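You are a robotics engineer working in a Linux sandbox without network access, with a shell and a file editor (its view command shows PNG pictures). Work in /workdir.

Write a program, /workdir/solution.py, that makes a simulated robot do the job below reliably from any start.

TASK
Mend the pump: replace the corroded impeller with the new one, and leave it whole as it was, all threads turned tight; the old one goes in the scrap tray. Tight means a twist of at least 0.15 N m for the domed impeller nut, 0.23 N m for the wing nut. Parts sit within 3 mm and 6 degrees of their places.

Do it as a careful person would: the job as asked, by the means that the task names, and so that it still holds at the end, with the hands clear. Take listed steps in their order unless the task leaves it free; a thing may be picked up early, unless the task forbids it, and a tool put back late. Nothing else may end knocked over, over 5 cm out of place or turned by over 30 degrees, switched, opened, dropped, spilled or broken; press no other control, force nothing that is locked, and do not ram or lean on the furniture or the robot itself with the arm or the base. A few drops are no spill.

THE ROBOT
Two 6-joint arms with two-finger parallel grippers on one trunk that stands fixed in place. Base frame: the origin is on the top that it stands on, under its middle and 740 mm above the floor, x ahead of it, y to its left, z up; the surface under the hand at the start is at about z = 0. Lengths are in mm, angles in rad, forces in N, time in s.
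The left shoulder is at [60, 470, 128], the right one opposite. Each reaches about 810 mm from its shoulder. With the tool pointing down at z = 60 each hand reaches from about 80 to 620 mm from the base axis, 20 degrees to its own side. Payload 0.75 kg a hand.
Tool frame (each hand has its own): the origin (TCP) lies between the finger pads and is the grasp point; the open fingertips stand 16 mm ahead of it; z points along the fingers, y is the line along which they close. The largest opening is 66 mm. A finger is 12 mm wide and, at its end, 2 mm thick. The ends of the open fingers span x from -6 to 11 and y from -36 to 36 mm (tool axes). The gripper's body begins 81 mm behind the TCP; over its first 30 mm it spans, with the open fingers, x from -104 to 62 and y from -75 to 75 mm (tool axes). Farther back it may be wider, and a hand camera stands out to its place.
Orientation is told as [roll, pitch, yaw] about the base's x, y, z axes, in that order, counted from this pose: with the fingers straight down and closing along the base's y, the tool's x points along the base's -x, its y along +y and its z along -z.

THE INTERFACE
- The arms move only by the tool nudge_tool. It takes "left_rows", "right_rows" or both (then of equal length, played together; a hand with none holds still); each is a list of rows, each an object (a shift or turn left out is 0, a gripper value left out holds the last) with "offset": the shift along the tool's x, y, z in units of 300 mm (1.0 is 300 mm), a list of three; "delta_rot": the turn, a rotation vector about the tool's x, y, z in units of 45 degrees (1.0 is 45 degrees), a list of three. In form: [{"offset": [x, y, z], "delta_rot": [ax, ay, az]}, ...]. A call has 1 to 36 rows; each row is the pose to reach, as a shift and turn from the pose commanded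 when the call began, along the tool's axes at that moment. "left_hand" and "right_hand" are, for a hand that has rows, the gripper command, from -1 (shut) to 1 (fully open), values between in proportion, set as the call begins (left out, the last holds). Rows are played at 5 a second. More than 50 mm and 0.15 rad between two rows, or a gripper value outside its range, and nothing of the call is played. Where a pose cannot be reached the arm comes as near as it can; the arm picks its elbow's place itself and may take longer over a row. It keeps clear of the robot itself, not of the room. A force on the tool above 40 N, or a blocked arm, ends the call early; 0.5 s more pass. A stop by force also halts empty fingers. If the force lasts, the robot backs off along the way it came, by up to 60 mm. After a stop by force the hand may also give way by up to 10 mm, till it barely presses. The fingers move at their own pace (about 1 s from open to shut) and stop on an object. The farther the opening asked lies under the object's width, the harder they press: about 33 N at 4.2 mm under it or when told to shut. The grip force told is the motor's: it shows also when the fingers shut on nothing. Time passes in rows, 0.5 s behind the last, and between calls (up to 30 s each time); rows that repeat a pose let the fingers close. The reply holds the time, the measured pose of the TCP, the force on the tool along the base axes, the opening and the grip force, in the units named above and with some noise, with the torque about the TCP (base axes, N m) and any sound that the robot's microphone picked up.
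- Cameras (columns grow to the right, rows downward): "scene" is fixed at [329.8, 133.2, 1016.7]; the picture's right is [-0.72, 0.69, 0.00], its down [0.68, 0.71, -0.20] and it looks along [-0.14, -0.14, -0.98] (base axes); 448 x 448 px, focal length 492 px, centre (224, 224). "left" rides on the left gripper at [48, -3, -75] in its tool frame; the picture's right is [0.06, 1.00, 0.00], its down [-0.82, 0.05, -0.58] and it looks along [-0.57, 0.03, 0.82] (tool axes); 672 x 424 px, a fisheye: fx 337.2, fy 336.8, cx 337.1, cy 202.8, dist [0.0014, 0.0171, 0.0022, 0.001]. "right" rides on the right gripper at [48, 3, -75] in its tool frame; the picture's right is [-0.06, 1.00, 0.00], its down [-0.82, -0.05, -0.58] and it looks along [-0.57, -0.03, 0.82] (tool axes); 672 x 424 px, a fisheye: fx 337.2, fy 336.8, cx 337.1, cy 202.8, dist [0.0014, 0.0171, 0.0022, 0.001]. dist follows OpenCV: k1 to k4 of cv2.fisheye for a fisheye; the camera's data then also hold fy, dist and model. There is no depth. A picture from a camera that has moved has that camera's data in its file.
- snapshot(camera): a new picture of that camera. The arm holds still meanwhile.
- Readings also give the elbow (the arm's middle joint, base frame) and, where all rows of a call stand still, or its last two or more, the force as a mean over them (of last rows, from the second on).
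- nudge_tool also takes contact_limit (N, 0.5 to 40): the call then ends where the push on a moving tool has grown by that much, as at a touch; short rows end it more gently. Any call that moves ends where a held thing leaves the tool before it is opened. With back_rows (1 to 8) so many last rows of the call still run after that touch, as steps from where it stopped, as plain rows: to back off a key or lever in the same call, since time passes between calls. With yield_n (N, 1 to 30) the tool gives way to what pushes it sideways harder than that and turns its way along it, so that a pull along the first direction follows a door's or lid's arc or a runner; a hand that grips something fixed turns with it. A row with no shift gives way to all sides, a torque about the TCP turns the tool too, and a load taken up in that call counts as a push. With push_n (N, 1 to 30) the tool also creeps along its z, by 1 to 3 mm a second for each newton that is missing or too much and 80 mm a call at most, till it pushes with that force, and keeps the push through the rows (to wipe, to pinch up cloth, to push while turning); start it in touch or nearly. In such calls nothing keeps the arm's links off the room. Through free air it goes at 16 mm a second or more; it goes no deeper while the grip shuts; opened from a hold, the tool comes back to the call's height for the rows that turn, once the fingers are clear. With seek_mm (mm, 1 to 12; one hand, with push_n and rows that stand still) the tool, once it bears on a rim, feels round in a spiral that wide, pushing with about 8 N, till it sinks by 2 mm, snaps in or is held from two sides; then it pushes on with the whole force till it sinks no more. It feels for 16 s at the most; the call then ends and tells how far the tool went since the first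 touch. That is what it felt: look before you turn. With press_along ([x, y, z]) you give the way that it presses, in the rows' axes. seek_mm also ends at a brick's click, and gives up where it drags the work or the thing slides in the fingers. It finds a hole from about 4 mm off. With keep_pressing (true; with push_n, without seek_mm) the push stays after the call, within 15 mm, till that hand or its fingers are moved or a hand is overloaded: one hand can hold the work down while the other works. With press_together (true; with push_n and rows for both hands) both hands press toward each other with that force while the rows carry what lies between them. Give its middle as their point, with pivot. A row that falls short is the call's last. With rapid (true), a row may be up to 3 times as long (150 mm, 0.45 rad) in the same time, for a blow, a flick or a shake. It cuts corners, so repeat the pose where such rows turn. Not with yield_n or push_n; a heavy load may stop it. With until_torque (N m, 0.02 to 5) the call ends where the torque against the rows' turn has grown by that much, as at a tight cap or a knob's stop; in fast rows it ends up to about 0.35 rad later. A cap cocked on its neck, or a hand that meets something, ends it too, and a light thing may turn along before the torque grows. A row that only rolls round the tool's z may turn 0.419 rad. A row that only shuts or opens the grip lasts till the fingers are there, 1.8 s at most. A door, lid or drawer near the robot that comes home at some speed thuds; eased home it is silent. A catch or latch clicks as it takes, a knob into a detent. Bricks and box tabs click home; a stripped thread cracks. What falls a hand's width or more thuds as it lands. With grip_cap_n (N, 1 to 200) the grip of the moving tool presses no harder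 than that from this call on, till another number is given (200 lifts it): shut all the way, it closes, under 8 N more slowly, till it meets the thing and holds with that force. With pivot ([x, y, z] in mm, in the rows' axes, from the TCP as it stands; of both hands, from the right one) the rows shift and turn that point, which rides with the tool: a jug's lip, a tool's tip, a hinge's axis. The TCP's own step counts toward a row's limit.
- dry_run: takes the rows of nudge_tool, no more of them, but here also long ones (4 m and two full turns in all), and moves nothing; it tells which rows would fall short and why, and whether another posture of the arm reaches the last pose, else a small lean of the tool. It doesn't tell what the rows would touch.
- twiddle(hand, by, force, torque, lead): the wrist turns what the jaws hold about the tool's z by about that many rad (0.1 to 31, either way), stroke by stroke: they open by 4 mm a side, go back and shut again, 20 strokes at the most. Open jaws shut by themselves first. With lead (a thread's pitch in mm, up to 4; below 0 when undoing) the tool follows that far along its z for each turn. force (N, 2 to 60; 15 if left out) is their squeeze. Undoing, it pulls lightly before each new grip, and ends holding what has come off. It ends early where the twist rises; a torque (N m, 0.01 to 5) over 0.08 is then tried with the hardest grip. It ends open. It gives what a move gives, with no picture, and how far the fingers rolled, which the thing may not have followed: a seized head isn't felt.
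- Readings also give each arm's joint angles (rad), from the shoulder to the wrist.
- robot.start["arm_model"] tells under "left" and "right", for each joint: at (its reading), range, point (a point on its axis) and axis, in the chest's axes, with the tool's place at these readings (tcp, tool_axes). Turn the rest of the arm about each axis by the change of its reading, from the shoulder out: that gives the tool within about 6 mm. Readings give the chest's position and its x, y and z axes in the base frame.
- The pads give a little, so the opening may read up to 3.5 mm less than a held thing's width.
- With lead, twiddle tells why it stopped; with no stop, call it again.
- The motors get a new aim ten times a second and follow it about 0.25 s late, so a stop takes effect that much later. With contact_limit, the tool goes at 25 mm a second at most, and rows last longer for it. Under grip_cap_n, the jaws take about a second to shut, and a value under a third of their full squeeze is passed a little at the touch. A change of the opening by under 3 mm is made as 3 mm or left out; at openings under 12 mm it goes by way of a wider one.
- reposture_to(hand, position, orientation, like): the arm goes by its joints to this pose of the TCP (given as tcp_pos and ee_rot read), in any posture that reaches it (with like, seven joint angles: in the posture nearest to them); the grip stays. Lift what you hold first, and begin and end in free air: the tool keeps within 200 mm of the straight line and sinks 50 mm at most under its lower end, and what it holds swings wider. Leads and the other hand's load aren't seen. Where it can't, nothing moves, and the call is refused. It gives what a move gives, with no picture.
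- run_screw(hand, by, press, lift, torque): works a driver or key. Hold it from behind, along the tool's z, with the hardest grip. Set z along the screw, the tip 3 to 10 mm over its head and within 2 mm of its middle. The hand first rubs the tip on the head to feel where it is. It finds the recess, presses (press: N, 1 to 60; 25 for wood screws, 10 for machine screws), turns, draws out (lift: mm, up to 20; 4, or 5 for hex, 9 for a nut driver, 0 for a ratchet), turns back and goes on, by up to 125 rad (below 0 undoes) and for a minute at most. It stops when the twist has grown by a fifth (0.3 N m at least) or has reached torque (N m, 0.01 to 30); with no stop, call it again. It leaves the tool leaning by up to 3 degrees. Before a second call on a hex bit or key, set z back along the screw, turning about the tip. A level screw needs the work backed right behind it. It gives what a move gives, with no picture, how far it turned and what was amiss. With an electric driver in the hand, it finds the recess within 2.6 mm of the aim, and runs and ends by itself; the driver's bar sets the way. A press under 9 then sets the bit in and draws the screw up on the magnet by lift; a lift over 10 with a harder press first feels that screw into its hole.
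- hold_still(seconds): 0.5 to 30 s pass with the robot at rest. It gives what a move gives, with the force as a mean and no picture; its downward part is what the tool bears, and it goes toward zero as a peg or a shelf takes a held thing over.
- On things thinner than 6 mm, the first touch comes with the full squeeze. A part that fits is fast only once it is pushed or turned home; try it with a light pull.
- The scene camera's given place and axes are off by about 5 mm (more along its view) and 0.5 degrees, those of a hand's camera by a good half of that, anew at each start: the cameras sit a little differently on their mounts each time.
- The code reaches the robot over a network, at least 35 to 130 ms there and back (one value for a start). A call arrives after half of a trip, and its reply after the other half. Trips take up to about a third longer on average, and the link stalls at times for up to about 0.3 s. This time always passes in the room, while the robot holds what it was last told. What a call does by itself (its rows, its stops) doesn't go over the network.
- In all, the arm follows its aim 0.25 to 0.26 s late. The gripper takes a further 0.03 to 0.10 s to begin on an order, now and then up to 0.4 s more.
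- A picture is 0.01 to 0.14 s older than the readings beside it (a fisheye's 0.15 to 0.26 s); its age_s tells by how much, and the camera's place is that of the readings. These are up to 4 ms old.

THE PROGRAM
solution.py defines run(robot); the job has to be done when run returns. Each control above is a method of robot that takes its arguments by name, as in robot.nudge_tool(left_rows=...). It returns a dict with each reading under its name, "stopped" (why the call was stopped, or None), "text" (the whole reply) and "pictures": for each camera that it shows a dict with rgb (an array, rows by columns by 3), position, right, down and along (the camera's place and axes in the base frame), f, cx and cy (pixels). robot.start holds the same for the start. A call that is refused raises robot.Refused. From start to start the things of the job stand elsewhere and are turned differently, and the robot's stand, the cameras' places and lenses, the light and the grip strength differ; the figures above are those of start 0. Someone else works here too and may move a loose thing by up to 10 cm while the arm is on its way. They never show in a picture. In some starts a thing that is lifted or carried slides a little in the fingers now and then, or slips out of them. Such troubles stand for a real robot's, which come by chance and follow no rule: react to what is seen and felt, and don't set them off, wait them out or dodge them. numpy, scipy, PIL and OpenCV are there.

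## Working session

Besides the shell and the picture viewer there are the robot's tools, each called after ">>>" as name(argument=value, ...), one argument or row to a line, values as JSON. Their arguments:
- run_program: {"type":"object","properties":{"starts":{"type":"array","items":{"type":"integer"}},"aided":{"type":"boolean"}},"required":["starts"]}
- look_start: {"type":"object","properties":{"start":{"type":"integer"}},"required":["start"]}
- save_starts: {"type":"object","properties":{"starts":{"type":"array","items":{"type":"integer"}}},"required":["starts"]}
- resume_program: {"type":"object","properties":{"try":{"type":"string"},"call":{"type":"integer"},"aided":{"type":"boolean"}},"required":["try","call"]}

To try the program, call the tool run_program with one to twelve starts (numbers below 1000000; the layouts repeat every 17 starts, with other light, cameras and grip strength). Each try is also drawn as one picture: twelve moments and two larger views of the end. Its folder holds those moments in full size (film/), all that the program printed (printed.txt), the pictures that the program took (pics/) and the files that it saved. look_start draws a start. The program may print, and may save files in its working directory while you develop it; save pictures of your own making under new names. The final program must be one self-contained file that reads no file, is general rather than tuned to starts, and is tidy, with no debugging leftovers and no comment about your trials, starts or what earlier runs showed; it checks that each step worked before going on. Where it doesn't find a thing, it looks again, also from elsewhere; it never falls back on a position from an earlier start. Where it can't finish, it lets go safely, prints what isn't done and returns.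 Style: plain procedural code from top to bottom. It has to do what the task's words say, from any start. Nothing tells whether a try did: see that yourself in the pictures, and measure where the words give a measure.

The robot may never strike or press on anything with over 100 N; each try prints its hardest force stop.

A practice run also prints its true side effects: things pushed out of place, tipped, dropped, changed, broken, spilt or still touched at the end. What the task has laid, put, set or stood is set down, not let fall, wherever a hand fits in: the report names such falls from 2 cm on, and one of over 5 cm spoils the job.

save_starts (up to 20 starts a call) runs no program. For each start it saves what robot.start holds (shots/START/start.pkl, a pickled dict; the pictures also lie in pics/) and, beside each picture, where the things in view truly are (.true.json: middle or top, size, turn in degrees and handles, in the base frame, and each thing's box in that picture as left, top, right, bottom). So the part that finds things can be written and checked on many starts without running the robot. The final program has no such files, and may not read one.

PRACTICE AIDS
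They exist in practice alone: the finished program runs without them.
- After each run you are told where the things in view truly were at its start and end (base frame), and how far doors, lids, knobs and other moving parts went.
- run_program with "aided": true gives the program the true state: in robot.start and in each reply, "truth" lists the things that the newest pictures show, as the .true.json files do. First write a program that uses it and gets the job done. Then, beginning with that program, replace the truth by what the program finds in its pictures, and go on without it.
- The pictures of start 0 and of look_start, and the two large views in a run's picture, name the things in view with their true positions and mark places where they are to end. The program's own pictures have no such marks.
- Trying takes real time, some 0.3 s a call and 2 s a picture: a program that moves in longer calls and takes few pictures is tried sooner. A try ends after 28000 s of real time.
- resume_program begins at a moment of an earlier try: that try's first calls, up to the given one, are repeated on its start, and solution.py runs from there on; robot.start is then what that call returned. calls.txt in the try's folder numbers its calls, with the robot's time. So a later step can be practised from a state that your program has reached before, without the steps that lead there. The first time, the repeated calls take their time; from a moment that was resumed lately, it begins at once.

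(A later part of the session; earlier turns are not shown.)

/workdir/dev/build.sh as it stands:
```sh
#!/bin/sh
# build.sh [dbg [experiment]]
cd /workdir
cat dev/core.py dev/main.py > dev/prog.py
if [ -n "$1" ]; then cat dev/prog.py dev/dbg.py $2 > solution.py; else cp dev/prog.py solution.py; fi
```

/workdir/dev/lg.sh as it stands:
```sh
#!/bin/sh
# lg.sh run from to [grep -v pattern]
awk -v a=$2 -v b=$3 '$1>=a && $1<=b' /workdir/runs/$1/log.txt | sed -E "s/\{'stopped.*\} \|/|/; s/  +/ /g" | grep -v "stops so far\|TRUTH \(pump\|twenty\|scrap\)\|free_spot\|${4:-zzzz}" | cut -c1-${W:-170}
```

```bash
cd /workdir/dev; sed -n 901,1240p main.py
```

```text
    return best


def drag_out(part):
    """Draw a part that cannot be gripped where it lies away from its neighbours."""
    (hand, T, shift), p = plan_drag(part), middle(part)
    travel(hand, backed(T, 30), 0)
    see_loose(look(hand), part)
    T = frame(middle(part) - p) @ T
    move(hand, backed(T, 5), 6)
    part.T, part.lost = frame(shift) @ part.T, True
    move(hand, raised(T, -7), 3, free=False)
    move(hand, frame(shift) @ raised(T, -7), 5, free=False)
    move(hand, backed(tool(hand), 40), 5, free=False)


def fetch(part, spot, hands=HANDS):
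    """Get the part into one of these hands so that it can be brought to the spot or, with none, to its seat,
    by way of the bench if need be; gives its pose there."""
    taker = S.main if S.main in hands else hands[0]
    for _ in range(9):
        if part.hand:
            target = target_now(part, spot) if part.hand in hands else None
            if target is not None:
                return target
            put_aside(part, {part.hand, taker})
        if part.lost:
            hunt(part)
        if part.mounted and part.threaded:
            unscrew(part)
            continue
        ways = [(hand, *plan(part, hand, spot)) for hand in hands]
        for rough in (False, True)[:1 + part.threaded]:
            if not any(hold for _, hold, _ in ways):
                ways = [(hand, *plan_aside(part, hand, taker, rough)) for hand in HANDS]
        hand, hold, _ = min(ways, key=lambda way: way[2] + (way[0] != S.main))
        if hold is None:
            drag_out(part)
            continue
        hold.cost += 2
        take(part, hand, hold)
        hold.cost -= 2
    raise Failed(f'the {part.name} cannot be brought to its place')


def line_up(part, goal, z):
    """Bring the held part over its seat, its foot at the height z; goal(z) gives the tool's pose by what is known so far."""
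    hand, seen = part.hand, False
    if part is S.casing:
        aside = (shoulder(hand) - pump_pose()[:3, 3]) * [1, 1, 0]
        travel(hand, frame(135 * aside / norm(aside)) @ goal(z + 18))
        seen = see_pump(look(hand))
    for above in (12, 3):
        travel(hand, goal(z + above))
        seen = see_pump(look(hand)) or seen
        if askew(part, part.held):
            raise Mishap(f'the {part.name} has slid in the fingers')
    if not seen:
        raise Mishap('the pump cannot be made out')
    move(hand, goal(z), 4)
    trim(hand, goal(z), 2.5, part.held[:3, 3])


# ---------------------------------------------------------------- threads

def nut_pose(part, yaw):
    return downward(apply(where(part), [0, 0, part.pinch + PAD]), yaw)


def see_wings(pic, part, turns):
    """Find which way a wing nut on its stud is turned, of about these turns from how it was thought to be."""
    fit = fit_near(pic, part.shape, [swung(where(part), a) for a in turns], 12, [1.5, 1.5, 2, 0.015, 0.015, 0.1])
    if fit.score < 0.35:
        raise Mishap('its wings cannot be made out')
    part.turn = heading(fit.pose) - heading(seat(part))
    return heading(fit.pose)


def sweep(part, wings=None):
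    """The lower yaw of a half turn over a nut that the wrist can make, as near along its wings as may be."""
    hand, points = S.main, obstacles(pump=False)
    ways = [(yaw, 0) for yaw in np.arange(24) * PI / 12] if wings is None else [
        (wings + k * PI + off, off) for k in (0, 1) for off in np.arange(-4, 5) * 0.06]
    options = []
    for low, off in ways:
        wound = abs(wrap(S.arms[hand].q[5] - spin(hand) * (low + PI / 2 - heading(tool(hand)))))
        room = min(clearance(downward(apply(seat(part), [0, 0, 19]), low + a), part.opening, points) for a in np.linspace(0, PI, 7))
        options.append((100 * (wound + PI / 2 > 2.95) + 0.01 * (30 - room) ** 2 + 3 * abs(off) + 0.3 * wound, low))
    return min(options)[1]


def regrip(part, low, angle):
    """Open, roll to this angle of the sweep, centre the hand on the nut if it has strayed, and shut."""
    hand = S.main
    roll(hand, wrap(heading(tool(hand)) - low - PI / 2) + PI / 2 - angle, wait=3, opening=part.opening)
    goal = nut_pose(part, low + angle)
    if norm(apply(tool(hand), [0, 0, PAD]) - apply(goal, [0, 0, PAD])) > 1.5:
        trim(hand, goal, 1.0)
    shut_on(hand, part.width, over=8)


def lag(part, low):
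    """How far a wing nut's wings have strayed from the ends of the sweep."""
    return 0.0 if part is S.dome else np.clip(wrap(heading(where(part)) - low, PI), -0.1, 0.1)


def stroke(part, angle, step=0.39, **options):
    """Turn the gripped nut along its thread; gives the twist felt at the end."""
    before = heading(tool(S.main))
    reply = roll(S.main, angle, PITCH, step, **options)
    if reply[S.main + '_width'] < 10:
        raise Mishap('the fingers slid off the nut')
    part.left -= angle
    part.turn += heading(tool(S.main)) - before
    return reply[S.main + '_torque'][2] * np.sign(angle)


def comes_away(hand):
    """Pull lightly: whether the gripped nut follows."""
    free = urge(hand, tool(hand), 3)
    if not free:
        relax(hand)
    return free


def unscrew(part):
    """Take a nut off its thread; it ends in the hand."""
    hand, winged = S.main, part is not S.dome
    travel(hand, raised(nut_pose(part, bearing(hand, seat(part)[:3, 3]) + 0.6), 45), part.opening)
    pic = look(hand)
    see_pump(pic)
    if part.left > THREAD - 2 * PI and not back_on_pump(pic, part):
        lose(part, 'is no longer on its thread')
    low = sweep(part, see_wings(pic, part, np.arange(0, PI, 0.18)) if winged else None)
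    travel(hand, raised(nut_pose(part, low), 28))
    if not see_pump(look(hand)):
        raise Mishap('the pump cannot be made out')
    move(hand, nut_pose(part, low), 7)
    trim(hand, nut_pose(part, low), 1.0)
    if winged:
        shut_on(hand, part.width)
        stroke(part, -1.2, 0.12)
        angle = wrap(see_wings(look(hand), part, np.arange(-5, 2) * 0.14) - low - 1, PI) + 1
        regrip(part, low, np.clip(angle, 0, 1.5))
        stroke(part, np.clip(angle, 0, 1.5) - PI)
        part.left -= 1.2 - angle
    else:
        for tries in range(10):
            regrip(part, low, 0)
            if stroke(part, -0.36) < 0.13 and tries:
                break
            part.left -= 0.2
    while part.left < THREAD + 8 * PI:
        regrip(part, low, 0)
        stroke(part, lag(part, low) - PI)
        if part.left > THREAD - 1 and comes_away(hand):
            move(hand, raised(tool(hand), 10), 3, free=False)
            return take_over(part, hand, tool(hand) @ inv(grasp(part.pinch, 0, heading(tool(hand)) - heading(where(part)))))
    raise Failed(f'the {part.name} does not come off')


def run_down(part, low, step, rise):
    """Turn a nut in, in these steps near its seat, until the twist has risen by so much; gives the twist of the free thread."""
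    idle, angle = [], 0.0
    while part.left > -3 * PI:
        if angle < 0.05:
            regrip(part, low, PI)
            angle = PI + lag(part, low)
        turn = min(angle, max(part.left - 0.5, step))
        twist_felt = stroke(part, turn, until_torque=0.35) if turn > step else stroke(part, turn, step)
        angle -= turn
        if len(idle) > 2 and twist_felt > np.median(idle) + rise:
            if part.left > 2 * PI:
                raise Mishap('it binds before its seat')
            return np.median(idle)
        if turn > step:
            idle.append(twist_felt)
    raise Mishap('it does not come to bear')


def tighten_dome(part, low, idle):
    """The round nut slips in the fingers, so it gets their full twist in short strokes, each from a new grip."""
    firm = 0
    for tries in range(10):
        regrip(part, low, 1.0)
        firm += stroke(part, 0.36) > idle + 0.16
        if firm >= 3 and tries >= 3:
            return
    if not firm:
        print('The domed nut slips in the fingers and may not be tight enough.')


# ---------------------------------------------------------------- the job

def lay_aside(part):
    if part.lost:
        hunt(part)
    if part.mounted or part.hand or not in_the_open(part, part.T):
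        fetch(part, free_spot(part, [S.main]), [S.main])
        put_aside(part, [S.main])


def scrap(part):
    """Set the part down in the tray, and see that the tray's floor lies all round it."""
    floor = lambda: np.array([*S.tray.T[:2, 3], 4])
    if S.tray.lost:
        hunt(S.tray)
    hand = min(HANDS, key=lambda hand: norm(shoulder(hand) - floor()))
    T = fetch(part, floor(), [hand])
    if shows(hover(part, T, 110), 'red', bulk((*floor()[:2], 45, 0)))[0] < 0.6:
        hunt(S.tray)
        T = fetch(part, floor(), [hand])
    set_down(part, T)
    if shows(look(hand), 'red', arc(middle(part), 35, 4, 40)[:, :3])[0] < 0.6:
        hunt(S.tray)
        if (np.abs(apply(inv(S.tray.T), middle(part))[:2]) > [55, 45]).any():
            raise Mishap('it has missed the tray')


def push_on(part):
    """Slide the impeller over its key, or the casing over its studs, down to the seat."""
    fetch(part, None)
    hand = part.hand
    for x, y, turn in ((0, 0, 0), (0, 0, 0), (0.7, 0, 0.06), (-0.7, 0, -0.06), (0, 0.7, -0.12), (0, -0.7, 0.12)):
        offset = upright([x, y, 0], turn if part is S.new else 0.1 * turn)
        goal = lambda z: at_height(seat(part), z) @ offset @ inv(part.held)
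        line_up(part, goal, STUD_TOP + 4)
        if part is S.new:
            move(hand, goal(129), 4)
            trim(hand, goal(129), 2.5, part.held[:3, 3])
        press(hand, 7)
        look(hand)
        if where(part)[2, 3] < part.seat[2] + 4.5:
            break
        move(hand, at_height(tool(hand), goal(STUD_TOP + 10)[2, 3]), 4, free=False)
    else:
        put_aside(part, {hand, S.main})
        part.lost = True
        raise Mishap('it does not go down to its seat')
    release(part)
    if not seen_seated(part, hand):
        part.lost = True
        raise Mishap('it does not sit on its seat')


def screw_on(part):
    """Start a nut on its thread, run it down and tighten it."""
    hand = S.main
    fetch(part, None, [hand])
    low = sweep(part)
    for x, y in ((0, 0), (0, 0), (0.8, 0), (-0.8, 0), (0, 0.8), (0, -0.8)):
        goal = lambda z: downward([*seat(part)[:2, 3], z], low + PI) @ frame([x, y, 0] - part.held[:3, 3])
        line_up(part, goal, STUD_TOP + 4)
        press(hand, 5)
        roll(hand, PI, PITCH, 0.2)
        relax(hand)
        if not comes_away(hand):
            break
        move(hand, raised(tool(hand), 14), 4, free=False)
    else:
        put_aside(part, [hand])
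        part.lost = True
        raise Mishap('it does not catch the thread')
    part.turn = heading(where(part)) - heading(seat(part))
    part.hand, part.mounted, part.left = None, True, THREAD - PI
    if part is S.dome:
        tighten_dome(part, low, run_down(part, low, 0.4, 0.12))
    else:
        run_down(part, low, 0.12, 0.36)
    part.left = 0.0
    relax(hand, 4, opening=part.opening)
    move(hand, raised(tool(hand), 32), 10)
    if not seen_seated(part, hand):
        raise Mishap('it does not sit on its seat')
    part.left = 0.0


def back_off():
    """After a mishap: open the empty hands and rise clear. A load that is stuck fast is let go."""
    for hand in HANDS:
        part, z = load(hand), tool(hand)[2, 3]
        rise = min(50, level(part) - z)
        if rise > 5:
            if not part:
                relax(hand, 4, opening=max(41, S.now[hand + '_width'] + 12))
            force = move(hand, raised(tool(hand), rise), 6, free=False)[hand + '_wrist_force'][2]
            if part and force < -15 and tool(hand)[2, 3] < z + rise / 2:
                relax(hand, 2)
                lose(part, 'is stuck')


def persist(step, *arguments):
    """Do a step, over again after each mishap."""
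    for tries in range(8):
        try:
            if tries:
                back_off()
            return step(*arguments)
        except (Mishap, ValueError, S.robot.Refused) as mishap:
            print(f'Mishap: {mishap}.')
    raise Failed('it went wrong too often')


def clear_away():
    """Set down whatever is still held and take both hands out of the way."""
    for hand in HANDS:
        if load(hand):
            put_aside(load(hand), [hand])
    back_off()
    for hand in HANDS:
        travel(hand, home(hand))


def run(robot):
    wake(robot)
    list_things()
    steps = [('find the pump, the new impeller and the scrap tray', survey)]
    steps += [(f'take the {part.name} off', lay_aside, part) for part in (*S.wings, S.casing, S.dome)]
    steps += [('put the corroded impeller in the scrap tray', scrap, S.old), ('fit the new impeller', push_on, S.new),
              ('screw the domed nut on', screw_on, S.dome), ('put the casing back', push_on, S.casing)]
    steps += [('screw a wing nut on', screw_on, nut) for nut in S.wings] + [('take the hands clear', clear_away)]
    try:
        while steps:
            persist(*steps[0][1:])
            steps.pop(0)
        print('The pump is mended.')
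    except Exception as trouble:
        print(f'Stopped: {trouble}. Not done: ' + '; '.join(step[0] for step in steps[:-1]) + '.')
        try:
            persist(clear_away)
        except Exception:
            print('The hands could not be taken clear.')
```

```bash
cd /workdir/dev; ./build.sh dbg; cp core.py core_061.py; cp main.py main_061.py; tail -5 ../solution.py
```

```text
    except SystemExit: pass
    except Exception:
        log(traceback.format_exc()); _print(traceback.format_exc()[-600:])
    pickle.dump((D.n, 99, {k: v for k, v in vars(S).items() if k not in ('robot', 'now')}), open('states.pkl', 'ab'))
    _print(f"end t {S.now['t']} calls {D.n} cpu {time.process_time():.0f}")
```

>>> run_program(
  starts=[336,337,338,339,340,341,342,343,344,345,346,347],
  aided=true,
)

```text
start 336: the program ran to its end; ended at 674 s after 325 calls; force stops 0; side effects: none; picture: runs/061_start336/film.png
truly, at the start (base frame, mm): new impeller middle [174.0, 224.0, 10.0], turned 54.0 degrees; blue pump casing middle [172.0, 70.0, 125.0], turned -90.0 degrees; domed impeller nut middle [160.0, 70.0, 136.0], turned -90.0 degrees; wing nut middle [160.0, 128.0, 138.0], turned -90.0 degrees; wing nut middle [160.0, 12.0, 138.0], turned -90.0 degrees; corroded impeller middle [160.0, 70.0, 117.0], turned -90.0 degrees; scrap top [167.0, -306.0, 4.0], turned -62.0 degrees; pump leaflet middle [430.0, 74.0, 133.0], turned -106.0 degrees; scrap tray middle [167.0, -306.0, 16.0], turned -62.0 degrees; twenty tooth gear middle [400.0, 350.0, 10.0], turned -82.0 degrees
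truly, at the end (base frame, mm): new impeller middle [160.0, 70.0, 117.0], turned -91.0 degrees; blue pump casing middle [53.0, 209.0, 29.0], turned -90.0 degrees; domed impeller nut middle [248.0, 340.0, 10.0], turned -65.0 degrees; wing nut middle [240.0, 251.0, 11.0], turned 30.0 degrees; wing nut middle [130.0, 288.0, 11.0], turned -61.0 degrees; corroded impeller middle [167.0, -308.0, 14.0], turned -152.0 degrees; scrap top [167.0, -306.0, 4.0], turned -62.0 degrees; twenty tooth gear middle [400.0, 350.0, 10.0], turned -82.0 degrees; scrap tray middle [167.0, -306.0, 16.0], turned -62.0 degrees; pump leaflet middle [430.0, 74.0, 133.0], turned -106.0 degrees
[311] Mishap: the domed nut lies otherwise than it seemed.
[315] Mishap: the domed nut is not where it was.
[321] Stopped: no hand can get at the domed nut. Not done: screw the domed nut on; put the casing back; screw a wing nut on; screw a wing nut on.
end t 673.8 calls 325 cpu 77

start 337: the program ran to its end; ended at 1242 s after 686 calls; force stops 0; side effects: none; picture: runs/061_start337/film.png
truly, at the start (base frame, mm): new impeller middle [77.0, -154.0, 10.0], turned -30.0 degrees; blue pump casing middle [172.0, -30.0, 125.0], turned -90.0 degrees; wing nut middle [160.0, 28.0, 138.0], turned -90.0 degrees; wing nut middle [160.0, -88.0, 138.0], turned -90.0 degrees; scrap top [138.0, -304.0, 4.0], turned -110.0 degrees; scrap tray middle [138.0, -304.0, 16.0], turned -110.0 degrees; twenty tooth gear middle [400.0, 250.0, 10.0], turned -82.0 degrees
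truly, at the end (base frame, mm): new impeller middle [160.0, -30.0, 117.0], turned -92.0 degrees; blue pump casing middle [171.0, -31.0, 125.0], turned -90.0 degrees; domed impeller nut middle [160.0, -30.0, 136.0], turned -48.0 degrees; wing nut middle [160.0, 28.0, 138.0], turned -42.0 degrees; wing nut middle [160.0, -88.0, 138.0], turned -69.0 degrees; corroded impeller middle [144.0, -312.0, 14.0], turned -91.0 degrees; scrap top [138.0, -304.0, 4.0], turned -110.0 degrees; twenty tooth gear middle [400.0, 250.0, 10.0], turned -82.0 degrees; scrap tray middle [138.0, -304.0, 16.0], turned -110.0 degrees; pump leaflet middle [476.0, -115.0, 133.0], turned -79.0 degrees
[595] Mishap: right hand out of reach, approached as far as the arm can.
[686] The pump is mended.
end t 1241.5 calls 686 cpu 82

start 338: the program ran to its end; ended at 1216 s after 653 calls; force stops 0; side effects: none; picture: runs/061_start338/film.png
truly, at the start (base frame, mm): new impeller middle [197.0, -77.0, 10.0], turned 7.0 degrees; blue pump casing middle [172.0, 70.0, 125.0], turned -90.0 degrees; domed impeller nut middle [160.0, 70.0, 136.0], turned -90.0 degrees; wing nut middle [160.0, 128.0, 138.0], turned -90.0 degrees; wing nut middle [160.0, 12.0, 138.0], turned -90.0 degrees; scrap top [50.0, -182.0, 4.0], turned -29.0 degrees; pump leaflet middle [410.0, -13.0, 133.0], turned -80.0 degrees; twenty tooth gear middle [400.0, 350.0, 10.0], turned -82.0 degrees; scrap tray middle [50.0, -182.0, 16.0], turned -29.0 degrees
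truly, at the end (base frame, mm): blue pump casing middle [172.0, 70.0, 125.0], turned -90.0 degrees; domed impeller nut middle [160.0, 70.0, 136.0], turned 42.0 degrees; wing nut middle [160.0, 128.0, 138.0], turned 10.0 degrees; wing nut middle [160.0, 12.0, 138.0], turned -144.0 degrees; corroded impeller middle [37.0, -187.0, 14.0], turned -121.0 degrees; scrap top [50.0, -182.0, 4.0], turned -29.0 degrees; twenty tooth gear middle [400.0, 350.0, 10.0], turned -82.0 degrees
[311] Mishap: the new impeller has slid in the fingers.
[653] The pump is mended.
end t 1216.1 calls 653 cpu 94

start 339: the program ran to its end; ended at 1178 s after 646 calls; force stops 0; side effects: none; picture: runs/061_start339/film.png
truly, at the start (base frame, mm): new impeller middle [162.0, 134.0, 10.0], turned 163.0 degrees; blue pump casing middle [78.0, -70.0, 125.0], turned 90.0 degrees; domed impeller nut middle [90.0, -70.0, 136.0], turned 90.0 degrees; wing nut middle [90.0, -128.0, 138.0], turned 90.0 degrees; wing nut middle [90.0, -12.0, 138.0], turned 90.0 degrees; scrap tray middle [11.0, 268.0, 16.0], turned 83.0 degrees
truly, at the end (base frame, mm): new impeller middle [90.0, -70.0, 117.0], turned 86.0 degrees; blue pump casing middle [79.0, -69.0, 125.0], turned 90.0 degrees; domed impeller nut middle [90.0, -70.0, 136.0], turned 101.0 degrees; wing nut middle [90.0, -128.0, 138.0], turned 179.0 degrees; wing nut middle [90.0, -12.0, 138.0], turned 112.0 degrees; corroded impeller middle [17.0, 253.0, 14.0], turned 29.0 degrees; scrap top [11.0, 268.0, 4.0], turned 83.0 degrees
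[646] The pump is mended.
end t 1177.6 calls 646 cpu 88

start 340: the program ran to its end; ended at 1265 s after 646 calls; force stops 0; side effects: none; picture: runs/061_start340/film.png
truly, at the start (base frame, mm): new impeller middle [273.0, -111.0, 10.0], turned -17.0 degrees; blue pump casing middle [128.0, -70.0, 125.0], turned 90.0 degrees; domed impeller nut middle [140.0, -70.0, 136.0], turned 90.0 degrees; wing nut middle [140.0, -128.0, 138.0], turned 90.0 degrees; wing nut middle [140.0, -12.0, 138.0], turned 90.0 degrees; scrap top [191.0, 166.0, 4.0], turned 168.0 degrees; scrap tray middle [191.0, 166.0, 16.0], turned 168.0 degrees
truly, at the end (base frame, mm): shaft seal middle [140.0, -70.0, 103.0], turned 89.0 degrees; blue pump casing middle [129.0, -70.0, 125.0], turned 90.0 degrees; domed impeller nut middle [140.0, -70.0, 136.0], turned -126.0 degrees; wing nut middle [140.0, -128.0, 138.0], turned -64.0 degrees; wing nut middle [140.0, -12.0, 138.0], turned -124.0 degrees; corroded impeller middle [201.0, 154.0, 14.0], turned 56.0 degrees; scrap top [191.0, 166.0, 4.0], turned 168.0 degrees; scrap tray middle [191.0, 166.0, 16.0], turned 168.0 degrees
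[646] The pump is mended.
end t 1265.2 calls 646 cpu 89

start 341: the program ran to its end; ended at 1287 s after 690 calls; force stops 0; side effects: none; picture: runs/061_start341/film.png
truly, at the start (base frame, mm): new impeller middle [209.0, -68.0, 10.0], turned 82.0 degrees; blue pump casing middle [172.0, 70.0, 125.0], turned -90.0 degrees; domed impeller nut middle [160.0, 70.0, 136.0], turned -90.0 degrees; wing nut middle [160.0, 128.0, 138.0], turned -90.0 degrees; wing nut middle [160.0, 12.0, 138.0], turned -90.0 degrees; corroded impeller middle [160.0, 70.0, 117.0], turned -90.0 degrees; scrap top [262.0, -269.0, 4.0], turned -115.0 degrees; pump leaflet middle [464.0, 76.0, 133.0], turned -100.0 degrees; scrap tray middle [262.0, -269.0, 16.0], turned -115.0 degrees; twenty tooth gear middle [400.0, 350.0, 10.0], turned -82.0 degrees
truly, at the end (base frame, mm): blue pump casing middle [172.0, 70.0, 125.0], turned -90.0 degrees; domed impeller nut middle [160.0, 70.0, 136.0], turned 103.0 degrees; wing nut middle [160.0, 128.0, 138.0], turned -138.0 degrees; wing nut middle [160.0, 12.0, 138.0], turned 21.0 degrees; corroded impeller middle [265.0, -271.0, 14.0], turned 179.0 degrees; scrap top [262.0, -269.0, 4.0], turned -115.0 degrees; twenty tooth gear middle [400.0, 350.0, 10.0], turned -82.0 degrees; scrap tray middle [262.0, -269.0, 16.0], turned -115.0 degrees; pump leaflet middle [464.0, 76.0, 133.0], turned -100.0 degrees
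[264] Mishap: the domed nut has slipped out of the fingers.
[690] The pump is mended.
end t 1287.4 calls 690 cpu 106

start 342: the program ran to its end; ended at 1233 s after 694 calls; force stops 0; side effects: none; picture: runs/061_start342/film.png
truly, at the start (base frame, mm): new impeller middle [239.0, 283.0, 10.0], turned 107.0 degrees; blue pump casing middle [128.0, -20.0, 125.0], turned 90.0 degrees; domed impeller nut middle [140.0, -20.0, 136.0], turned 90.0 degrees; wing nut middle [140.0, -78.0, 138.0], turned 90.0 degrees; wing nut middle [140.0, 38.0, 138.0], turned 90.0 degrees; corroded impeller middle [140.0, -20.0, 117.0], turned 90.0 degrees; scrap top [67.0, 224.0, 4.0], turned 106.0 degrees; scrap tray middle [67.0, 224.0, 16.0], turned 106.0 degrees
truly, at the end (base frame, mm): new impeller middle [140.0, -20.0, 117.0], turned 88.0 degrees; blue pump casing middle [129.0, -20.0, 125.0], turned 90.0 degrees; domed impeller nut middle [140.0, -20.0, 136.0], turned 164.0 degrees; wing nut middle [140.0, -78.0, 138.0], turned -65.0 degrees; wing nut middle [140.0, 38.0, 138.0], turned 127.0 degrees; corroded impeller middle [72.0, 229.0, 14.0], turned 63.0 degrees; scrap top [67.0, 223.0, 4.0], turned 106.0 degrees; scrap tray middle [67.0, 223.0, 16.0], turned 106.0 degrees
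[317] Mishap: the new impeller lies otherwise than it seemed.
[694] The pump is mended.
end t 1232.7 calls 694 cpu 90

start 343: the program ran to its end; ended at 1195 s after 654 calls; force stops 0; side effects: none; picture: runs/061_start343/film.png
truly, at the start (base frame, mm): new impeller middle [39.0, -188.0, 10.0], turned 55.0 degrees; blue pump casing middle [172.0, 70.0, 125.0], turned -90.0 degrees; domed impeller nut middle [160.0, 70.0, 136.0], turned -90.0 degrees; wing nut middle [160.0, 128.0, 138.0], turned -90.0 degrees; wing nut middle [160.0, 12.0, 138.0], turned -90.0 degrees; corroded impeller middle [160.0, 70.0, 117.0], turned -90.0 degrees; scrap top [220.0, -208.0, 4.0], turned -98.0 degrees; pump leaflet middle [447.0, -51.0, 133.0], turned -79.0 degrees; scrap tray middle [220.0, -208.0, 16.0], turned -98.0 degrees; twenty tooth gear middle [400.0, 350.0, 10.0], turned -82.0 degrees
truly, at the end (base frame, mm): blue pump casing middle [171.0, 70.0, 125.0], turned -90.0 degrees; domed impeller nut middle [160.0, 70.0, 136.0], turned 11.0 degrees; wing nut middle [160.0, 128.0, 138.0], turned -137.0 degrees; wing nut middle [160.0, 12.0, 138.0], turned 22.0 degrees; corroded impeller middle [218.0, -211.0, 14.0], turned 180.0 degrees; scrap top [220.0, -208.0, 4.0], turned -98.0 degrees; twenty tooth gear middle [400.0, 350.0, 10.0], turned -82.0 degrees; scrap tray middle [220.0, -208.0, 16.0], turned -98.0 degrees; pump leaflet middle [447.0, -51.0, 133.0], turned -79.0 degrees
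[286] Mishap: the fingers closed to 27.4 mm instead of 22.3.
[654] The pump is mended.
end t 1194.7 calls 654 cpu 87

start 344: the program ran to its end; ended at 1266 s after 653 calls; force stops 0; side effects: none; picture: runs/061_start344/film.png
truly, at the start (base frame, mm): new impeller middle [221.0, -57.0, 10.0], turned -38.0 degrees; blue pump casing middle [171.0, 70.0, 125.0], turned -90.0 degrees; domed impeller nut middle [160.0, 70.0, 136.0], turned -90.0 degrees; wing nut middle [160.0, 128.0, 138.0], turned -90.0 degrees; wing nut middle [160.0, 12.0, 138.0], turned -90.0 degrees; corroded impeller middle [160.0, 70.0, 117.0], turned -90.0 degrees; scrap top [205.0, -252.0, 4.0], turned -71.0 degrees; pump leaflet middle [449.0, -28.0, 133.0], turned -95.0 degrees; scrap tray middle [205.0, -252.0, 16.0], turned -71.0 degrees; twenty tooth gear middle [400.0, 350.0, 10.0], turned -82.0 degrees
truly, at the end (base frame, mm): blue pump casing middle [172.0, 70.0, 125.0], turned -90.0 degrees; domed impeller nut middle [160.0, 70.0, 136.0], turned -41.0 degrees; wing nut middle [160.0, 128.0, 138.0], turned 27.0 degrees; wing nut middle [160.0, 12.0, 138.0], turned -9.0 degrees; corroded impeller middle [211.0, -249.0, 14.0], turned -153.0 degrees; scrap top [205.0, -252.0, 4.0], turned -71.0 degrees; twenty tooth gear middle [400.0, 350.0, 10.0], turned -82.0 degrees; scrap tray middle [205.0, -252.0, 16.0], turned -71.0 degrees
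[91] Mishap: the wing nut has slipped out of the fingers.
[187] Mishap: the casing has slipped out of the fingers.
[460] Mishap: the wing nut has slipped out of the fingers.
[653] The pump is mended.
end t 1266.2 calls 653 cpu 130

start 345: the program ran to its end; ended at 1206 s after 665 calls; force stops 0; side effects: none; picture: runs/061_start345/film.png
truly, at the start (base frame, mm): new impeller middle [19.0, -229.0, 10.0], turned -128.0 degrees; blue pump casing middle [171.0, 70.0, 125.0], turned -90.0 degrees; domed impeller nut middle [160.0, 70.0, 136.0], turned -90.0 degrees; wing nut middle [160.0, 128.0, 138.0], turned -90.0 degrees; wing nut middle [160.0, 12.0, 138.0], turned -90.0 degrees; corroded impeller middle [160.0, 70.0, 117.0], turned -90.0 degrees; scrap top [261.0, -236.0, 4.0], turned -94.0 degrees; pump leaflet middle [458.0, 12.0, 133.0], turned -89.0 degrees; scrap tray middle [261.0, -236.0, 16.0], turned -94.0 degrees; twenty tooth gear middle [400.0, 350.0, 10.0], turned -82.0 degrees
truly, at the end (base frame, mm): blue pump casing middle [171.0, 70.0, 125.0], turned -90.0 degrees; domed impeller nut middle [160.0, 70.0, 136.0], turned -33.0 degrees; wing nut middle [160.0, 128.0, 138.0], turned -151.0 degrees; wing nut middle [160.0, 12.0, 138.0], turned 23.0 degrees; corroded impeller middle [252.0, -229.0, 14.0], turned -148.0 degrees; scrap top [261.0, -236.0, 4.0], turned -94.0 degrees; twenty tooth gear middle [400.0, 350.0, 10.0], turned -82.0 degrees; scrap tray middle [261.0, -236.0, 16.0], turned -94.0 degrees
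[294] Mishap: the new impeller lies otherwise than it seemed.
[665] The pump is mended.
end t 1206.4 calls 665 cpu 86

start 346: the program ran to its end; ended at 1217 s after 632 calls; force stops 0; side effects: none; picture: runs/061_start346/film.png
truly, at the start (base frame, mm): new impeller middle [174.0, -48.0, 10.0], turned 167.0 degrees; blue pump casing middle [171.0, 70.0, 125.0], turned -90.0 degrees; domed impeller nut middle [160.0, 70.0, 136.0], turned -90.0 degrees; wing nut middle [160.0, 128.0, 138.0], turned -90.0 degrees; wing nut middle [160.0, 12.0, 138.0], turned -90.0 degrees; corroded impeller middle [160.0, 70.0, 117.0], turned -90.0 degrees; scrap top [111.0, -201.0, 4.0], turned -68.0 degrees; pump leaflet middle [416.0, 44.0, 133.0], turned -89.0 degrees; scrap tray middle [111.0, -201.0, 16.0], turned -68.0 degrees; twenty tooth gear middle [400.0, 350.0, 10.0], turned -82.0 degrees
truly, at the end (base frame, mm): blue pump casing middle [172.0, 71.0, 125.0], turned -90.0 degrees; domed impeller nut middle [160.0, 70.0, 136.0], turned 98.0 degrees; wing nut middle [160.0, 128.0, 138.0], turned 12.0 degrees; wing nut middle [160.0, 12.0, 138.0], turned -158.0 degrees; corroded impeller middle [116.0, -192.0, 14.0], turned -151.0 degrees; scrap top [111.0, -201.0, 4.0], turned -68.0 degrees; twenty tooth gear middle [400.0, 350.0, 10.0], turned -82.0 degrees; scrap tray middle [111.0, -201.0, 16.0], turned -68.0 degrees; pump leaflet middle [416.0, 44.0, 133.0], turned -89.0 degrees
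[285] Mishap: the new impeller lies otherwise than it seemed.
[289] Mishap: the new impeller lies otherwise than it seemed.
[405] Mishap: the casing is not where it was.
[632] The pump is mended.
end t 1216.5 calls 632 cpu 92

start 347: the program ran to its end; ended at 1256 s after 658 calls; force stops 0; side effects: none; picture: runs/061_start347/film.png
truly, at the start (base frame, mm): new impeller middle [123.0, -147.0, 10.0], turned 71.0 degrees; blue pump casing middle [172.0, 70.0, 125.0], turned -90.0 degrees; domed impeller nut middle [160.0, 70.0, 136.0], turned -90.0 degrees; wing nut middle [160.0, 128.0, 138.0], turned -90.0 degrees; wing nut middle [160.0, 12.0, 138.0], turned -90.0 degrees; corroded impeller middle [160.0, 70.0, 117.0], turned -90.0 degrees; scrap top [308.0, -256.0, 4.0], turned -70.0 degrees; pump leaflet middle [394.0, 83.0, 133.0], turned -84.0 degrees; scrap tray middle [308.0, -256.0, 16.0], turned -70.0 degrees
truly, at the end (base frame, mm): blue pump casing middle [172.0, 69.0, 125.0], turned -90.0 degrees; domed impeller nut middle [160.0, 70.0, 136.0], turned -40.0 degrees; wing nut middle [160.0, 128.0, 138.0], turned -129.0 degrees; wing nut middle [160.0, 12.0, 138.0], turned 7.0 degrees; corroded impeller middle [316.0, -255.0, 14.0], turned -1.0 degrees; scrap top [308.0, -256.0, 4.0], turned -70.0 degrees; scrap tray middle [308.0, -256.0, 16.0], turned -70.0 degrees; pump leaflet middle [394.0, 83.0, 133.0], turned -85.0 degrees
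[318] Mishap: the new impeller has slipped out of the fingers.
[325] Mishap: the new impeller lies otherwise than it seemed.
[658] The pump is mended.
end t 1255.8 calls 658 cpu 108
```

```bash
cd /workdir/dev; W=220 ./lg.sh 061_start336 295 325 | head -120; cat vf.py; cat dbg.py
```

```text
 295 605.8 TRUTH new impeller (160.0, 70.0, 151.0, -90.0, 1)
 295 607.6 - trim left [169.8 67.3 172.1] yaw -105.1 lean 0.3 2.50 [ 2.9 0.1 30.1] => None | miss [ 0.1 -0.4 0.6 -0. -0.1 -0.1]
 295 607.6 < line_up => None [-0.4 -0.1 34.4] yaw 0.1 lean 0.1
 296 607.6 TRUTH new impeller (160.0, 71.0, 138.0, -90.0, 1)
 297 609.4 TRUTH new impeller (159.0, 70.0, 138.0, -91.0, 1)
 298 610.4 TRUTH new impeller (159.0, 70.0, 137.0, -91.0, 1)
 299 611.3 TRUTH new impeller (159.0, 69.0, 137.0, -91.0, 1)
 300 613.3 - trim left [169.8 67.3 159.1] yaw -105.1 lean 0.3 2.50 [ 2.9 0.1 30.1] => None | miss [ 0.6 0.5 1.8 0.1 -0.1 0.5]
 301 613.3 TRUTH new impeller (160.0, 70.0, 130.0, -91.0, 0)
 302 614.9 TRUTH new impeller (160.0, 70.0, 124.0, -91.0, 0)
 303 616.5 TRUTH new impeller (160.0, 70.0, 117.0, -91.0, 0)
 304 619.7 - press left 7 => None | l [169.7 67. 137.7] yaw -105.6 lean 0.6 q6 -0.60 F [-0.6, 4.1, 11.2] T [0.16, 0.06, 0.0] w 22.4 g 32.8
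 305 619.7 fit IMPELLER pic305 score 0.59 n 236 [170.6 68.8 107. ] yaw -90.1 lean 0.3 off [-0. 0.1 -0.1 -0.3 0.4 0.1]
 305 619.7 fit IMPELLER pic305 score 0.59 n 237 [170.6 68.8 107. ] yaw -90.1 lean 0.5 off 
 305 619.7 - keyed_side pic305 [170.6 68.8 107. ] yaw -90.1 lean 0.3 => [170.6 68.8 107. ] yaw -90.1 lean 0.3 
 305 619.7 > release new impeller
 309 624.4 fit IMPELLER pic309 score 0.55 n 336 [170.9 69.8 107.1] yaw -89.2 lean 0.3 off [0.2 0.3 0.1 0.3 0.1 0.5]
 309 624.4 - back_on_pump pic309 new impeller => True 
 309 624.4 ======== step 7 screw_on domed nut cpu 63
 309 624.4 - plan domed nut left None => [ns, 1.42] 
 309 624.4 > take domed nut left ns
 310 624.4 TRUTH domed impeller nut (248.0, 340.0, 10.0, -65.0, 0)
 310 629.0 - travel left [211. 308.1 71.7] yaw -74.9 lean 0.0 35 => None | l [212. 306.7 73.3] yaw -75.0 lean 0.7 q6 -0.55 F [-0.4, -0.1, 0.3] T [0.04, 0.06, -0.04] w 35.3 g 0.0
 311 629.0 fit DOMED_NUT pic311 score 0.15 n 120 [216.2 311.9 1.1] yaw -89.9 lean 0.3 off [-3.7 5.1 -0.8 0.2 0.2 0. ]
 311 629.0 fit DOMED_NUT pic311 score 0.67 n 120 [223.7 316.9 1.5] yaw 0.0 lean 0.7 off [12.8 8.8 -0.4 -0. 0.7 0. ]
 311 629.0 fit DOMED_NUT pic311 score 0.39 n 93 [230.9 321.7 10.2] yaw 129.4 lean 89.9 off 
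 311 629.0 fit DOMED_NUT pic311 score 0.43 n 120 [223. 317.8 17.5] yaw 180.0 lean 0.8 off [11.9 -9.5 4.4 -0.8 0. 0. ]
 311 629.0 - see_loose pic311 domed nut => True 
 311 629.0 PRINT Mishap: the domed nut lies otherwise than it seemed.
 311 629.0 > back_off
 313 634.0 - plan domed nut left None => [ns, 0.86] 
 313 634.0 > take domed nut left ns
 314 637.3 - travel left [223.8 316.9 71.3] yaw -45.0 lean 0.0 35 => None | l [222.9 316.7 70.5] yaw -44.6 lean 0.3 q6 -0.09 F [0.0, -0.4, 1.3] T [-0.01, 0.02, 0.01] w 35.3 g 0.1
 315 637.3 fit DOMED_NUT pic315 score 0.07 n 120 [222.6 316.2 1.6] yaw 0.0 lean 0.1 off [-1.2 -0.7 0.1 -0. 0. -0. ]
 315 637.3 fit DOMED_NUT pic315 score 0.05 n 86 [220.6 296.7 7.5] yaw 0.0 lean 0.1 off [ -3.2 -20.3 6. -0.1 0. 0. ]
 315 637.3 fit DOMED_NUT pic315 score 0.06 n 97 [240.4 313.7 18.3] yaw 144.3 lean 90.0 off 
 315 637.3 fit DOMED_NUT pic315 score 0.05 n 119 [222.4 298.8 26.9] yaw -180.0 lean 0.0 off [-1.4 18.2 -5.4 -0. -0. -0. ]
 315 637.3 - see_loose pic315 domed nut => False 
 315 637.3 PRINT Mishap: the domed nut is not where it was.
 315 637.3 > back_off
 317 642.3 > hunt domed nut
 318 648.5 - travel left [253.8 318. 225. ] yaw -178.1 lean 0.0 66 => None | l [254. 319.7 224. ] yaw -178.2 lean 0.4 q6 -2.51 F [-1.2, 0.2, -1.5] T [0.0, 0.01, 0.06] w 66.1 g 0.0
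 319 648.5 fit DOMED_NUT pic319 score 0.37 n 104 [257.7 340.8 -0.6] yaw -0.0 lean 0.5 off [ 1. -0.6 -0.6 -0.3 -0.4 0. ]
 319 648.5 fit DOMED_NUT pic319 score 0.40 n 125 [259.5 333.9 6.4] yaw -170.8 lean 89.3 off 
 319 648.5 fit DOMED_NUT pic319 score 0.32 n 105 [257.5 338. 19.8] yaw -180.0 lean 0.2 off [0.9 3.4 0.2 0.1 0.1 0. ]
 319 648.5 fit DOMED_NUT pic319 score 0.55 n 122 [251.5 253.1 -1.7] yaw 0.0 lean 0.3 off [ 1. 1.4 -1.7 0.2 -0.1 0. ]
 319 648.5 fit DOMED_NUT pic319 score 0.60 n 127 [257. 247.1 3.1] yaw -120.3 lean 89.7 off 
 319 648.5 fit DOMED_NUT pic319 score 0.45 n 122 [250.6 249.4 20.5] yaw 180.0 lean 0.2 off [ 0.1 2.3 -0.5 0.1 -0.1 0. ]
 319 648.5 fit DOMED_NUT pic319 score 0.34 n 71 [214.4 115.7 135.5] yaw 0.0 lean 0.2 off [-3.2 -4.4 9.5 0.1 -0.2 0. ]
 319 648.5 fit DOMED_NUT pic319 score 0.46 n 118 [224.4 122. 143.4] yaw 122.8 lean 89.9 off 
 319 648.5 fit DOMED_NUT pic319 score 0.37 n 112 [215.2 118. 150.3] yaw -180.0 lean 0.2 off [-2.4 2.1 -4.3 -0.1 -0.1 -0. ]
 319 648.5 - find domed nut [pic319] [] [223.8 316.9 11.5] 200 => True 
 319 648.5 > inspect domed nut
 320 653.6 - travel left [251.5 253. 66.3] yaw 180.0 lean 0.0 35 => None | l [250.8 249.6 68. ] yaw 180.0 lean 0.3 q6 -2.33 F [-0.1, -0.4, 0.3] T [0.01, 0.03, -0.05] w 35.0 g 0.2
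 321 653.6 fit DOMED_NUT pic321 score 0.44 n 120 [251.3 251.7 -5.1] yaw 0.0 lean 0.1 off [-0.2 -1.4 -3.4 0.1 0. 0. ]
 321 653.6 fit DOMED_NUT pic321 score 0.43 n 120 [251.4 251.6 -4.9] yaw 0.0 lean 0.1 off [-0.1 -1.4 -3.2 0.1 -0. 0. ]
 321 653.6 fit DOMED_NUT pic321 score 0.46 n 124 [249.3 259.4 8.3] yaw 170.7 lean 89.8 off 
 321 653.6 fit DOMED_NUT pic321 score 0.36 n 120 [252.6 250.1 15.8] yaw -180.0 lean 0.6 off [ 1. 3. 2.6 -0.6 -0.3 0. ]
 321 653.6 fit DOMED_NUT pic321 score 0.46 n 120 [250.5 248.6 -5.1] yaw 14.3 lean 7.9 off 
 321 653.6 fit DOMED_NUT pic321 score 0.52 n 120 [247.2 254.2 -12.5] yaw 42.9 lean 11.5 off 
 321 653.6 fit DOMED_NUT pic321 score 0.57 n 103 [243.5 252. -19.8] yaw 61.7 lean 6.7 off 
 321 653.6 fit DOMED_NUT pic321 score 0.60 n 121 [238.8 250.4 -35.1] yaw 59.3 lean 6.4 off 
 321 653.6 - see_loose pic321 domed nut => True 
 321 653.6 - plan domed nut left None => [None, inf] 
 321 653.6 - plan domed nut left [210. 310. 0.] False => [None, inf] 
 321 653.6 - plan domed nut right [ 130. -120. 0.] False => [None, inf] 
 321 653.6 - plan domed nut left [210. 310. 0.] True => [None, inf] 
 321 653.6 - plan domed nut right [ 130. -120. 0.] True => [None, inf] 
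 321 653.6 > drag_out domed nut
 321 653.6 PRINT Stopped: no hand can get at the domed nut. Not done: screw the domed nut on; put the casing back; screw a wing nut on; screw a wing nut on.
 321 653.6 ======== step 8 clear_away cpu 76
 321 653.6 > back_off
 324 672.8 - travel left [310. 399.5 320. ] yaw -0.0 lean 0.0 => None | l [309. 402.2 318. ] yaw -0.1 lean 0.9 q6 0.20 F [-1.4, -0.1, -1.4] T [-0.02, -0.05, -0.02] w 46.9 g 0.0
 325 673.8 - travel right [ 310. -399.5 320. ] yaw -0.0 lean 0.0 => None | r [ 310.6 -399.5 320.4] yaw 0.1 lean 0.1 q6 0.29 F [1.0, 0.6, 1.2] T [0.0, -0.03, 0.01] w 42.3 g 0.0
"""vf.py run half n...: the fits of these pictures"""
from o2 import *
run, half = sys.argv[1], float(sys.argv[2]); pics = pictures(run); fits = unpickle(rundir(run) + '/fits.pkl'); ims = []
size = 320
for n in map(int, sys.argv[3:]):
    p = ready(pics[n])
    for k, name, T, edges, score in [f for f in fits if f[0] == n]:
        c = apply(T, edges[:, :3].mean(0)); uv = project(p, c)[0]; s = size / (2 * (half if name not in ('pump', 'TRAY', 'CASING') else 85) * p.f[0] / norm(c))
        A = np.array([[s, 0, size / 2 - s * uv[0]], [0, s, size / 2 - s * uv[1]]])
        im = cv2.warpAffine(np.ascontiguousarray(p.rgb[:, :, ::-1]), A, (size, size), flags=cv2.INTER_CUBIC)
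        for u, v in project(p, apply(T, edges[:, :3])) @ A[:, :2].T + A[:, 2]: cv2.circle(im, (int(round(u)), int(round(v))), 1, (0, 255, 0), -1)
        cv2.putText(im, f'{n} {name} {score:.2f} {len(edges)}', (2, 14), 0, .5, (255, 255, 255)); ims.append(im)
sheet(ims, 5)


# ---------------------------------------------------------------- debugging (never in the final program)
import pickle, sys, time, traceback
np.set_printoptions(precision=1, suppress=True, linewidth=190)
RESUME = None
D = SimpleNamespace(n=0, truth={}, step=-1, depth=0, pics=0, verbose=0, last=None)
_print = print
_log = open('log.txt', 'a', buffering=1)
def log(*a): _print(f"{D.n:4d} {S.now['t']:6.1f} " + '  ' * D.depth, *a, file=_log)
def print(*a):
    log('PRINT', *a); _print(f'[{D.n}]', *a)
    if sys.exc_info()[0] not in (None, Mishap, Failed): log(traceback.format_exc()); _print(traceback.format_exc()[-500:])
def pose_text(T): return f'{T[:3, 3]} yaw {np.degrees(heading(T)):.1f} lean {np.degrees(np.arccos(min(abs(T[2, 2]), 1))):.1f}'
def text_of(a):
    if isinstance(a, SimpleNamespace): return getattr(a, 'name', None) or (f'pic{getattr(a, "n", "")}' if hasattr(a, 'rgb') else 'ns')
    if isinstance(a, np.ndarray): return pose_text(a) if a.shape == (4, 4) else str(a)
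    if isinstance(a, (list, tuple, set)): return '[' + ', '.join(map(text_of, a)) + ']' if len(a) < 4 else f'[{len(a)}]'
    if isinstance(a, float): return f'{a:.2f}'
    if isinstance(a, dict): return ''
    return getattr(a, '__name__', None) or str(a)
def show(h):
    r = S.now
    return f"{h[0]} {pose_text(tool(h))} q6 {S.arms[h].q[5]:.2f} F {r[h+'_wrist_force']} T {r[h+'_torque']} w {r[h+'_width']} g {r[h+'_gripper_force']}"
def note_truth(reply):
    for t in reply.get('truth', []):
        if 'centre' not in t: continue
        v = (*t['centre'], t['yaw'], t.get('tilt'))
        known = D.truth.setdefault(t['name'], [])
        if v not in known[-3:]:
            known.append(v); log('      TRUTH', t['name'], v)
class Counted:
    def __init__(self, robot): self.robot, self.start, self.Refused = robot, robot.start, robot.Refused
    def __getattr__(self, name):
        def f(**a):
            r = getattr(self.robot, name)(**a); D.n += 1
            pickle.dump((D.n, name, a, {k: v for k, v in r.items() if k not in ('pictures', 'text')}), open('replies.pkl', 'ab'))
            note_truth(r)
            more = [l for l in r['text'].split('\n') if not l.startswith(('t:', 'left', 'right', 'chest', 'stops so far'))] if name != 'snapshot' else []
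            if r.get('stopped') or more: log('      !!', r.get('stopped'), more)
            return r
        return f
_wake, _list_things, _persist, _snapshot, _search, _run = wake, list_things, persist, snapshot, search, run
def wake(robot):
    if RESUME: robot.start['pictures'] = pickle.load(open('/workdir/dev/startpics.pkl', 'rb'))
    _wake(Counted(robot)); note_truth(robot.start)
def list_things():
    _list_things()
    if RESUME:
        f = open(f'/workdir/runs/{RESUME[0]}/states.pkl', 'rb')
        while True:
            n, step, st = pickle.load(f)
            if n == RESUME[1]: break
        fresh = [vars(t) for t in S.things]
        st.setdefault('dice', S.dice); vars(S).update(st); [vars(a).setdefault('grip', 0) for a in S.arms.values()]; D.n, D.skip = n, RESUME[2] if len(RESUME) > 2 else step
        for t, f in zip(S.things, fresh):
            vars(t).update({k: v for k, v in f.items() if k not in ('T', 'hand', 'held', 'lost', 'left', 'mounted', 'turn') or k not in vars(t)})
def persist(step, *a):
    D.step += 1
    if RESUME and D.step < D.skip: return
    if RESUME and D.step == D.skip and 'prepare' in globals(): prepare()
    if D.step >= globals().get('LAST', 99): raise SystemExit
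    pickle.dump((D.n, D.step, {k: v for k, v in vars(S).items() if k not in ('robot', 'now')}), open('states.pkl', 'ab'))
    log(f'======== step {D.step}', step.__name__, *map(text_of, a), f'cpu {time.process_time():.0f}')
    return _persist(step, *a)
def snapshot(camera):
    pic = _snapshot(camera); pic.n = D.n
    pickle.dump({k: v for k, v in vars(pic).items() if k not in ('tones', 'grain', 'rgb', 'tints')} | dict(x=S.x.copy(), t=S.now['t']), open('pics.pkl', 'ab'))
    return pic
def search(pic, guesses, thing, reach, spread, tries=4):
    fit = _search(pic, guesses, thing, reach, spread, tries); D.last = fit
    name = next((k for k, v in globals().items() if v is thing), 'pump')
    log(f'  fit {name} pic{getattr(pic, "n", "")} score {fit.score:.2f} n {fit.count} {pose_text(pic.pose @ fit.T)} off {untwist(inv(guesses[0]) @ fit.T, thing.middle) * [1, 1, 1, 57, 57, 57] if len(guesses) == 1 else ""}')
    if fit.count: pickle.dump((getattr(pic, 'n', 0), name, fit.T, fit.edges, fit.score), open('fits.pkl', 'ab'))
    return fit
def traced(name, enter=True, after=None):
    inner = globals()[name]
    def outer(*a, **k):
        if enter: log('>', name, *map(text_of, a)); D.depth += 1
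        try: r = inner(*a, **k)
        finally: D.depth -= enter
        if after: log('<' if enter else '-', name, *([] if enter else map(text_of, a)), '=>', text_of(r), after(*a))
        return r
    outer.__name__ = name
    globals()[name] = outer
for _n in ('hunt', 'inspect', 'take', 'set_down', 'put_aside', 'unscrew', 'run_down', 'tighten_dome', 'back_off', 'release', 'hover', 'drag_out'): traced(_n)
for _n in ('plan', 'plan_drag', 'free_spot', 'target_now', 'sweep', 'back_on_pump', 'see_loose', 'find', 'keyed_side'): traced(_n, False, lambda *a: '')
for _n in ('travel', 'press', 'comes_away'): traced(_n, False, lambda h, *a: '| ' + show(h))
traced('trim', False, lambda h, goal, w, p=(0, 0, 15): f'| miss {gap(tool(h) @ frame(p), goal @ frame(p)) * [1, 1, 1, 57, 57, 57]}')
traced('shut_on', False, lambda h, *a: show(h))
traced('stroke', False, lambda p, *a: f'left {p.left / PI:.2f}pi ' + show(S.main))
traced('line_up', True, lambda p, *a: pose_text(inv(seat(p)) @ where(p)))
def run(robot):
    try: _run(robot)
    except SystemExit: pass
    except Exception:
        log(traceback.format_exc()); _print(traceback.format_exc()[-600:])
    pickle.dump((D.n, 99, {k: v for k, v in vars(S).items() if k not in ('robot', 'now')}), open('states.pkl', 'ab'))
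    _print(f"end t {S.now['t']} calls {D.n} cpu {time.process_time():.0f}")
```

```bash
cd /workdir/dev; grep -n "TRUTH domed\|TRUTH wing" ../runs/061_start336/log.txt | tail -12; ls ../runs/061_start336/pics | tail -8; python mont.py /tmp/m.png 2 1 ../runs/061_start336/pics/*311* ../runs/061_start336/pics/*315* ../runs/061_start336/pics/*319* ../runs/061_start336/pics/*321* 2>&1 | tail -3; cat mont.py
```

```text
401: 238  509.3          TRUTH domed impeller nut (160.0, 70.0, 143.0, -48.0, 0)
403: 239  510.9          TRUTH domed impeller nut (160.0, 70.0, 143.0, 131.0, 0)
405: 240  513.3          TRUTH domed impeller nut (160.0, 70.0, 143.0, 132.0, 0)
407: 242  518.1          TRUTH domed impeller nut (160.0, 70.0, 144.0, -48.0, 1)
409: 243  520.5          TRUTH domed impeller nut (160.0, 70.0, 146.0, -48.0, 1)
411: 244  521.8          TRUTH domed impeller nut (160.0, 70.0, 154.0, -48.0, 1)
419: 246  523.6            TRUTH domed impeller nut (197.0, 308.0, 66.0, -81.0, 0)
425: 248  529.6              TRUTH domed impeller nut (202.0, 312.0, 23.0, -81.0, 1)
429: 250  531.5            TRUTH domed impeller nut (200.0, 309.0, 13.0, -81.0, 1)
430: 251  533.2            TRUTH domed impeller nut (200.0, 308.0, 10.0, -81.0, 1)
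431: 252  534.6            TRUTH domed impeller nut (201.0, 308.0, 10.0, -81.0, 0)
529: 310  624.4          TRUTH domed impeller nut (248.0, 340.0, 10.0, -65.0, 0)
352_left.json
352_left.png
357_left.json
357_left.png
361_left.json
361_left.png
363_left.json
363_left.png
    raise UnidentifiedImageError(msg)
PIL.UnidentifiedImageError: cannot identify image file '../runs/061_start336/pics/311_right.json'
import sys, numpy as np
from PIL import Image, ImageDraw
# usage: mont.py out cols scale files...
out, cols, sc = sys.argv[1], int(sys.argv[2]), float(sys.argv[3])
ims=[]
for f in sys.argv[4:]:
    crop=None
    if '@' in f:
        f,c=f.split('@'); crop=tuple(map(int,c.split(',')))
    im=Image.open(f).convert('RGB')
    if crop: im=im.crop(crop)
    im=im.resize((int(im.width*sc),int(im.height*sc)),Image.LANCZOS if sc<1 else Image.BICUBIC)
    ImageDraw.Draw(im).text((3,3),'/'.join(f.split('/')[-3:]).replace('pics/',''),fill=(0,255,0))
    ims.append(im)
w=max(i.width for i in ims);h=max(i.height for i in ims)
rows=(len(ims)+cols-1)//cols
M=Image.new('RGB',(w*cols,h*rows))
for k,i in enumerate(ims): M.paste(i,((k%cols)*w,(k//cols)*h))
M.save(out)
```

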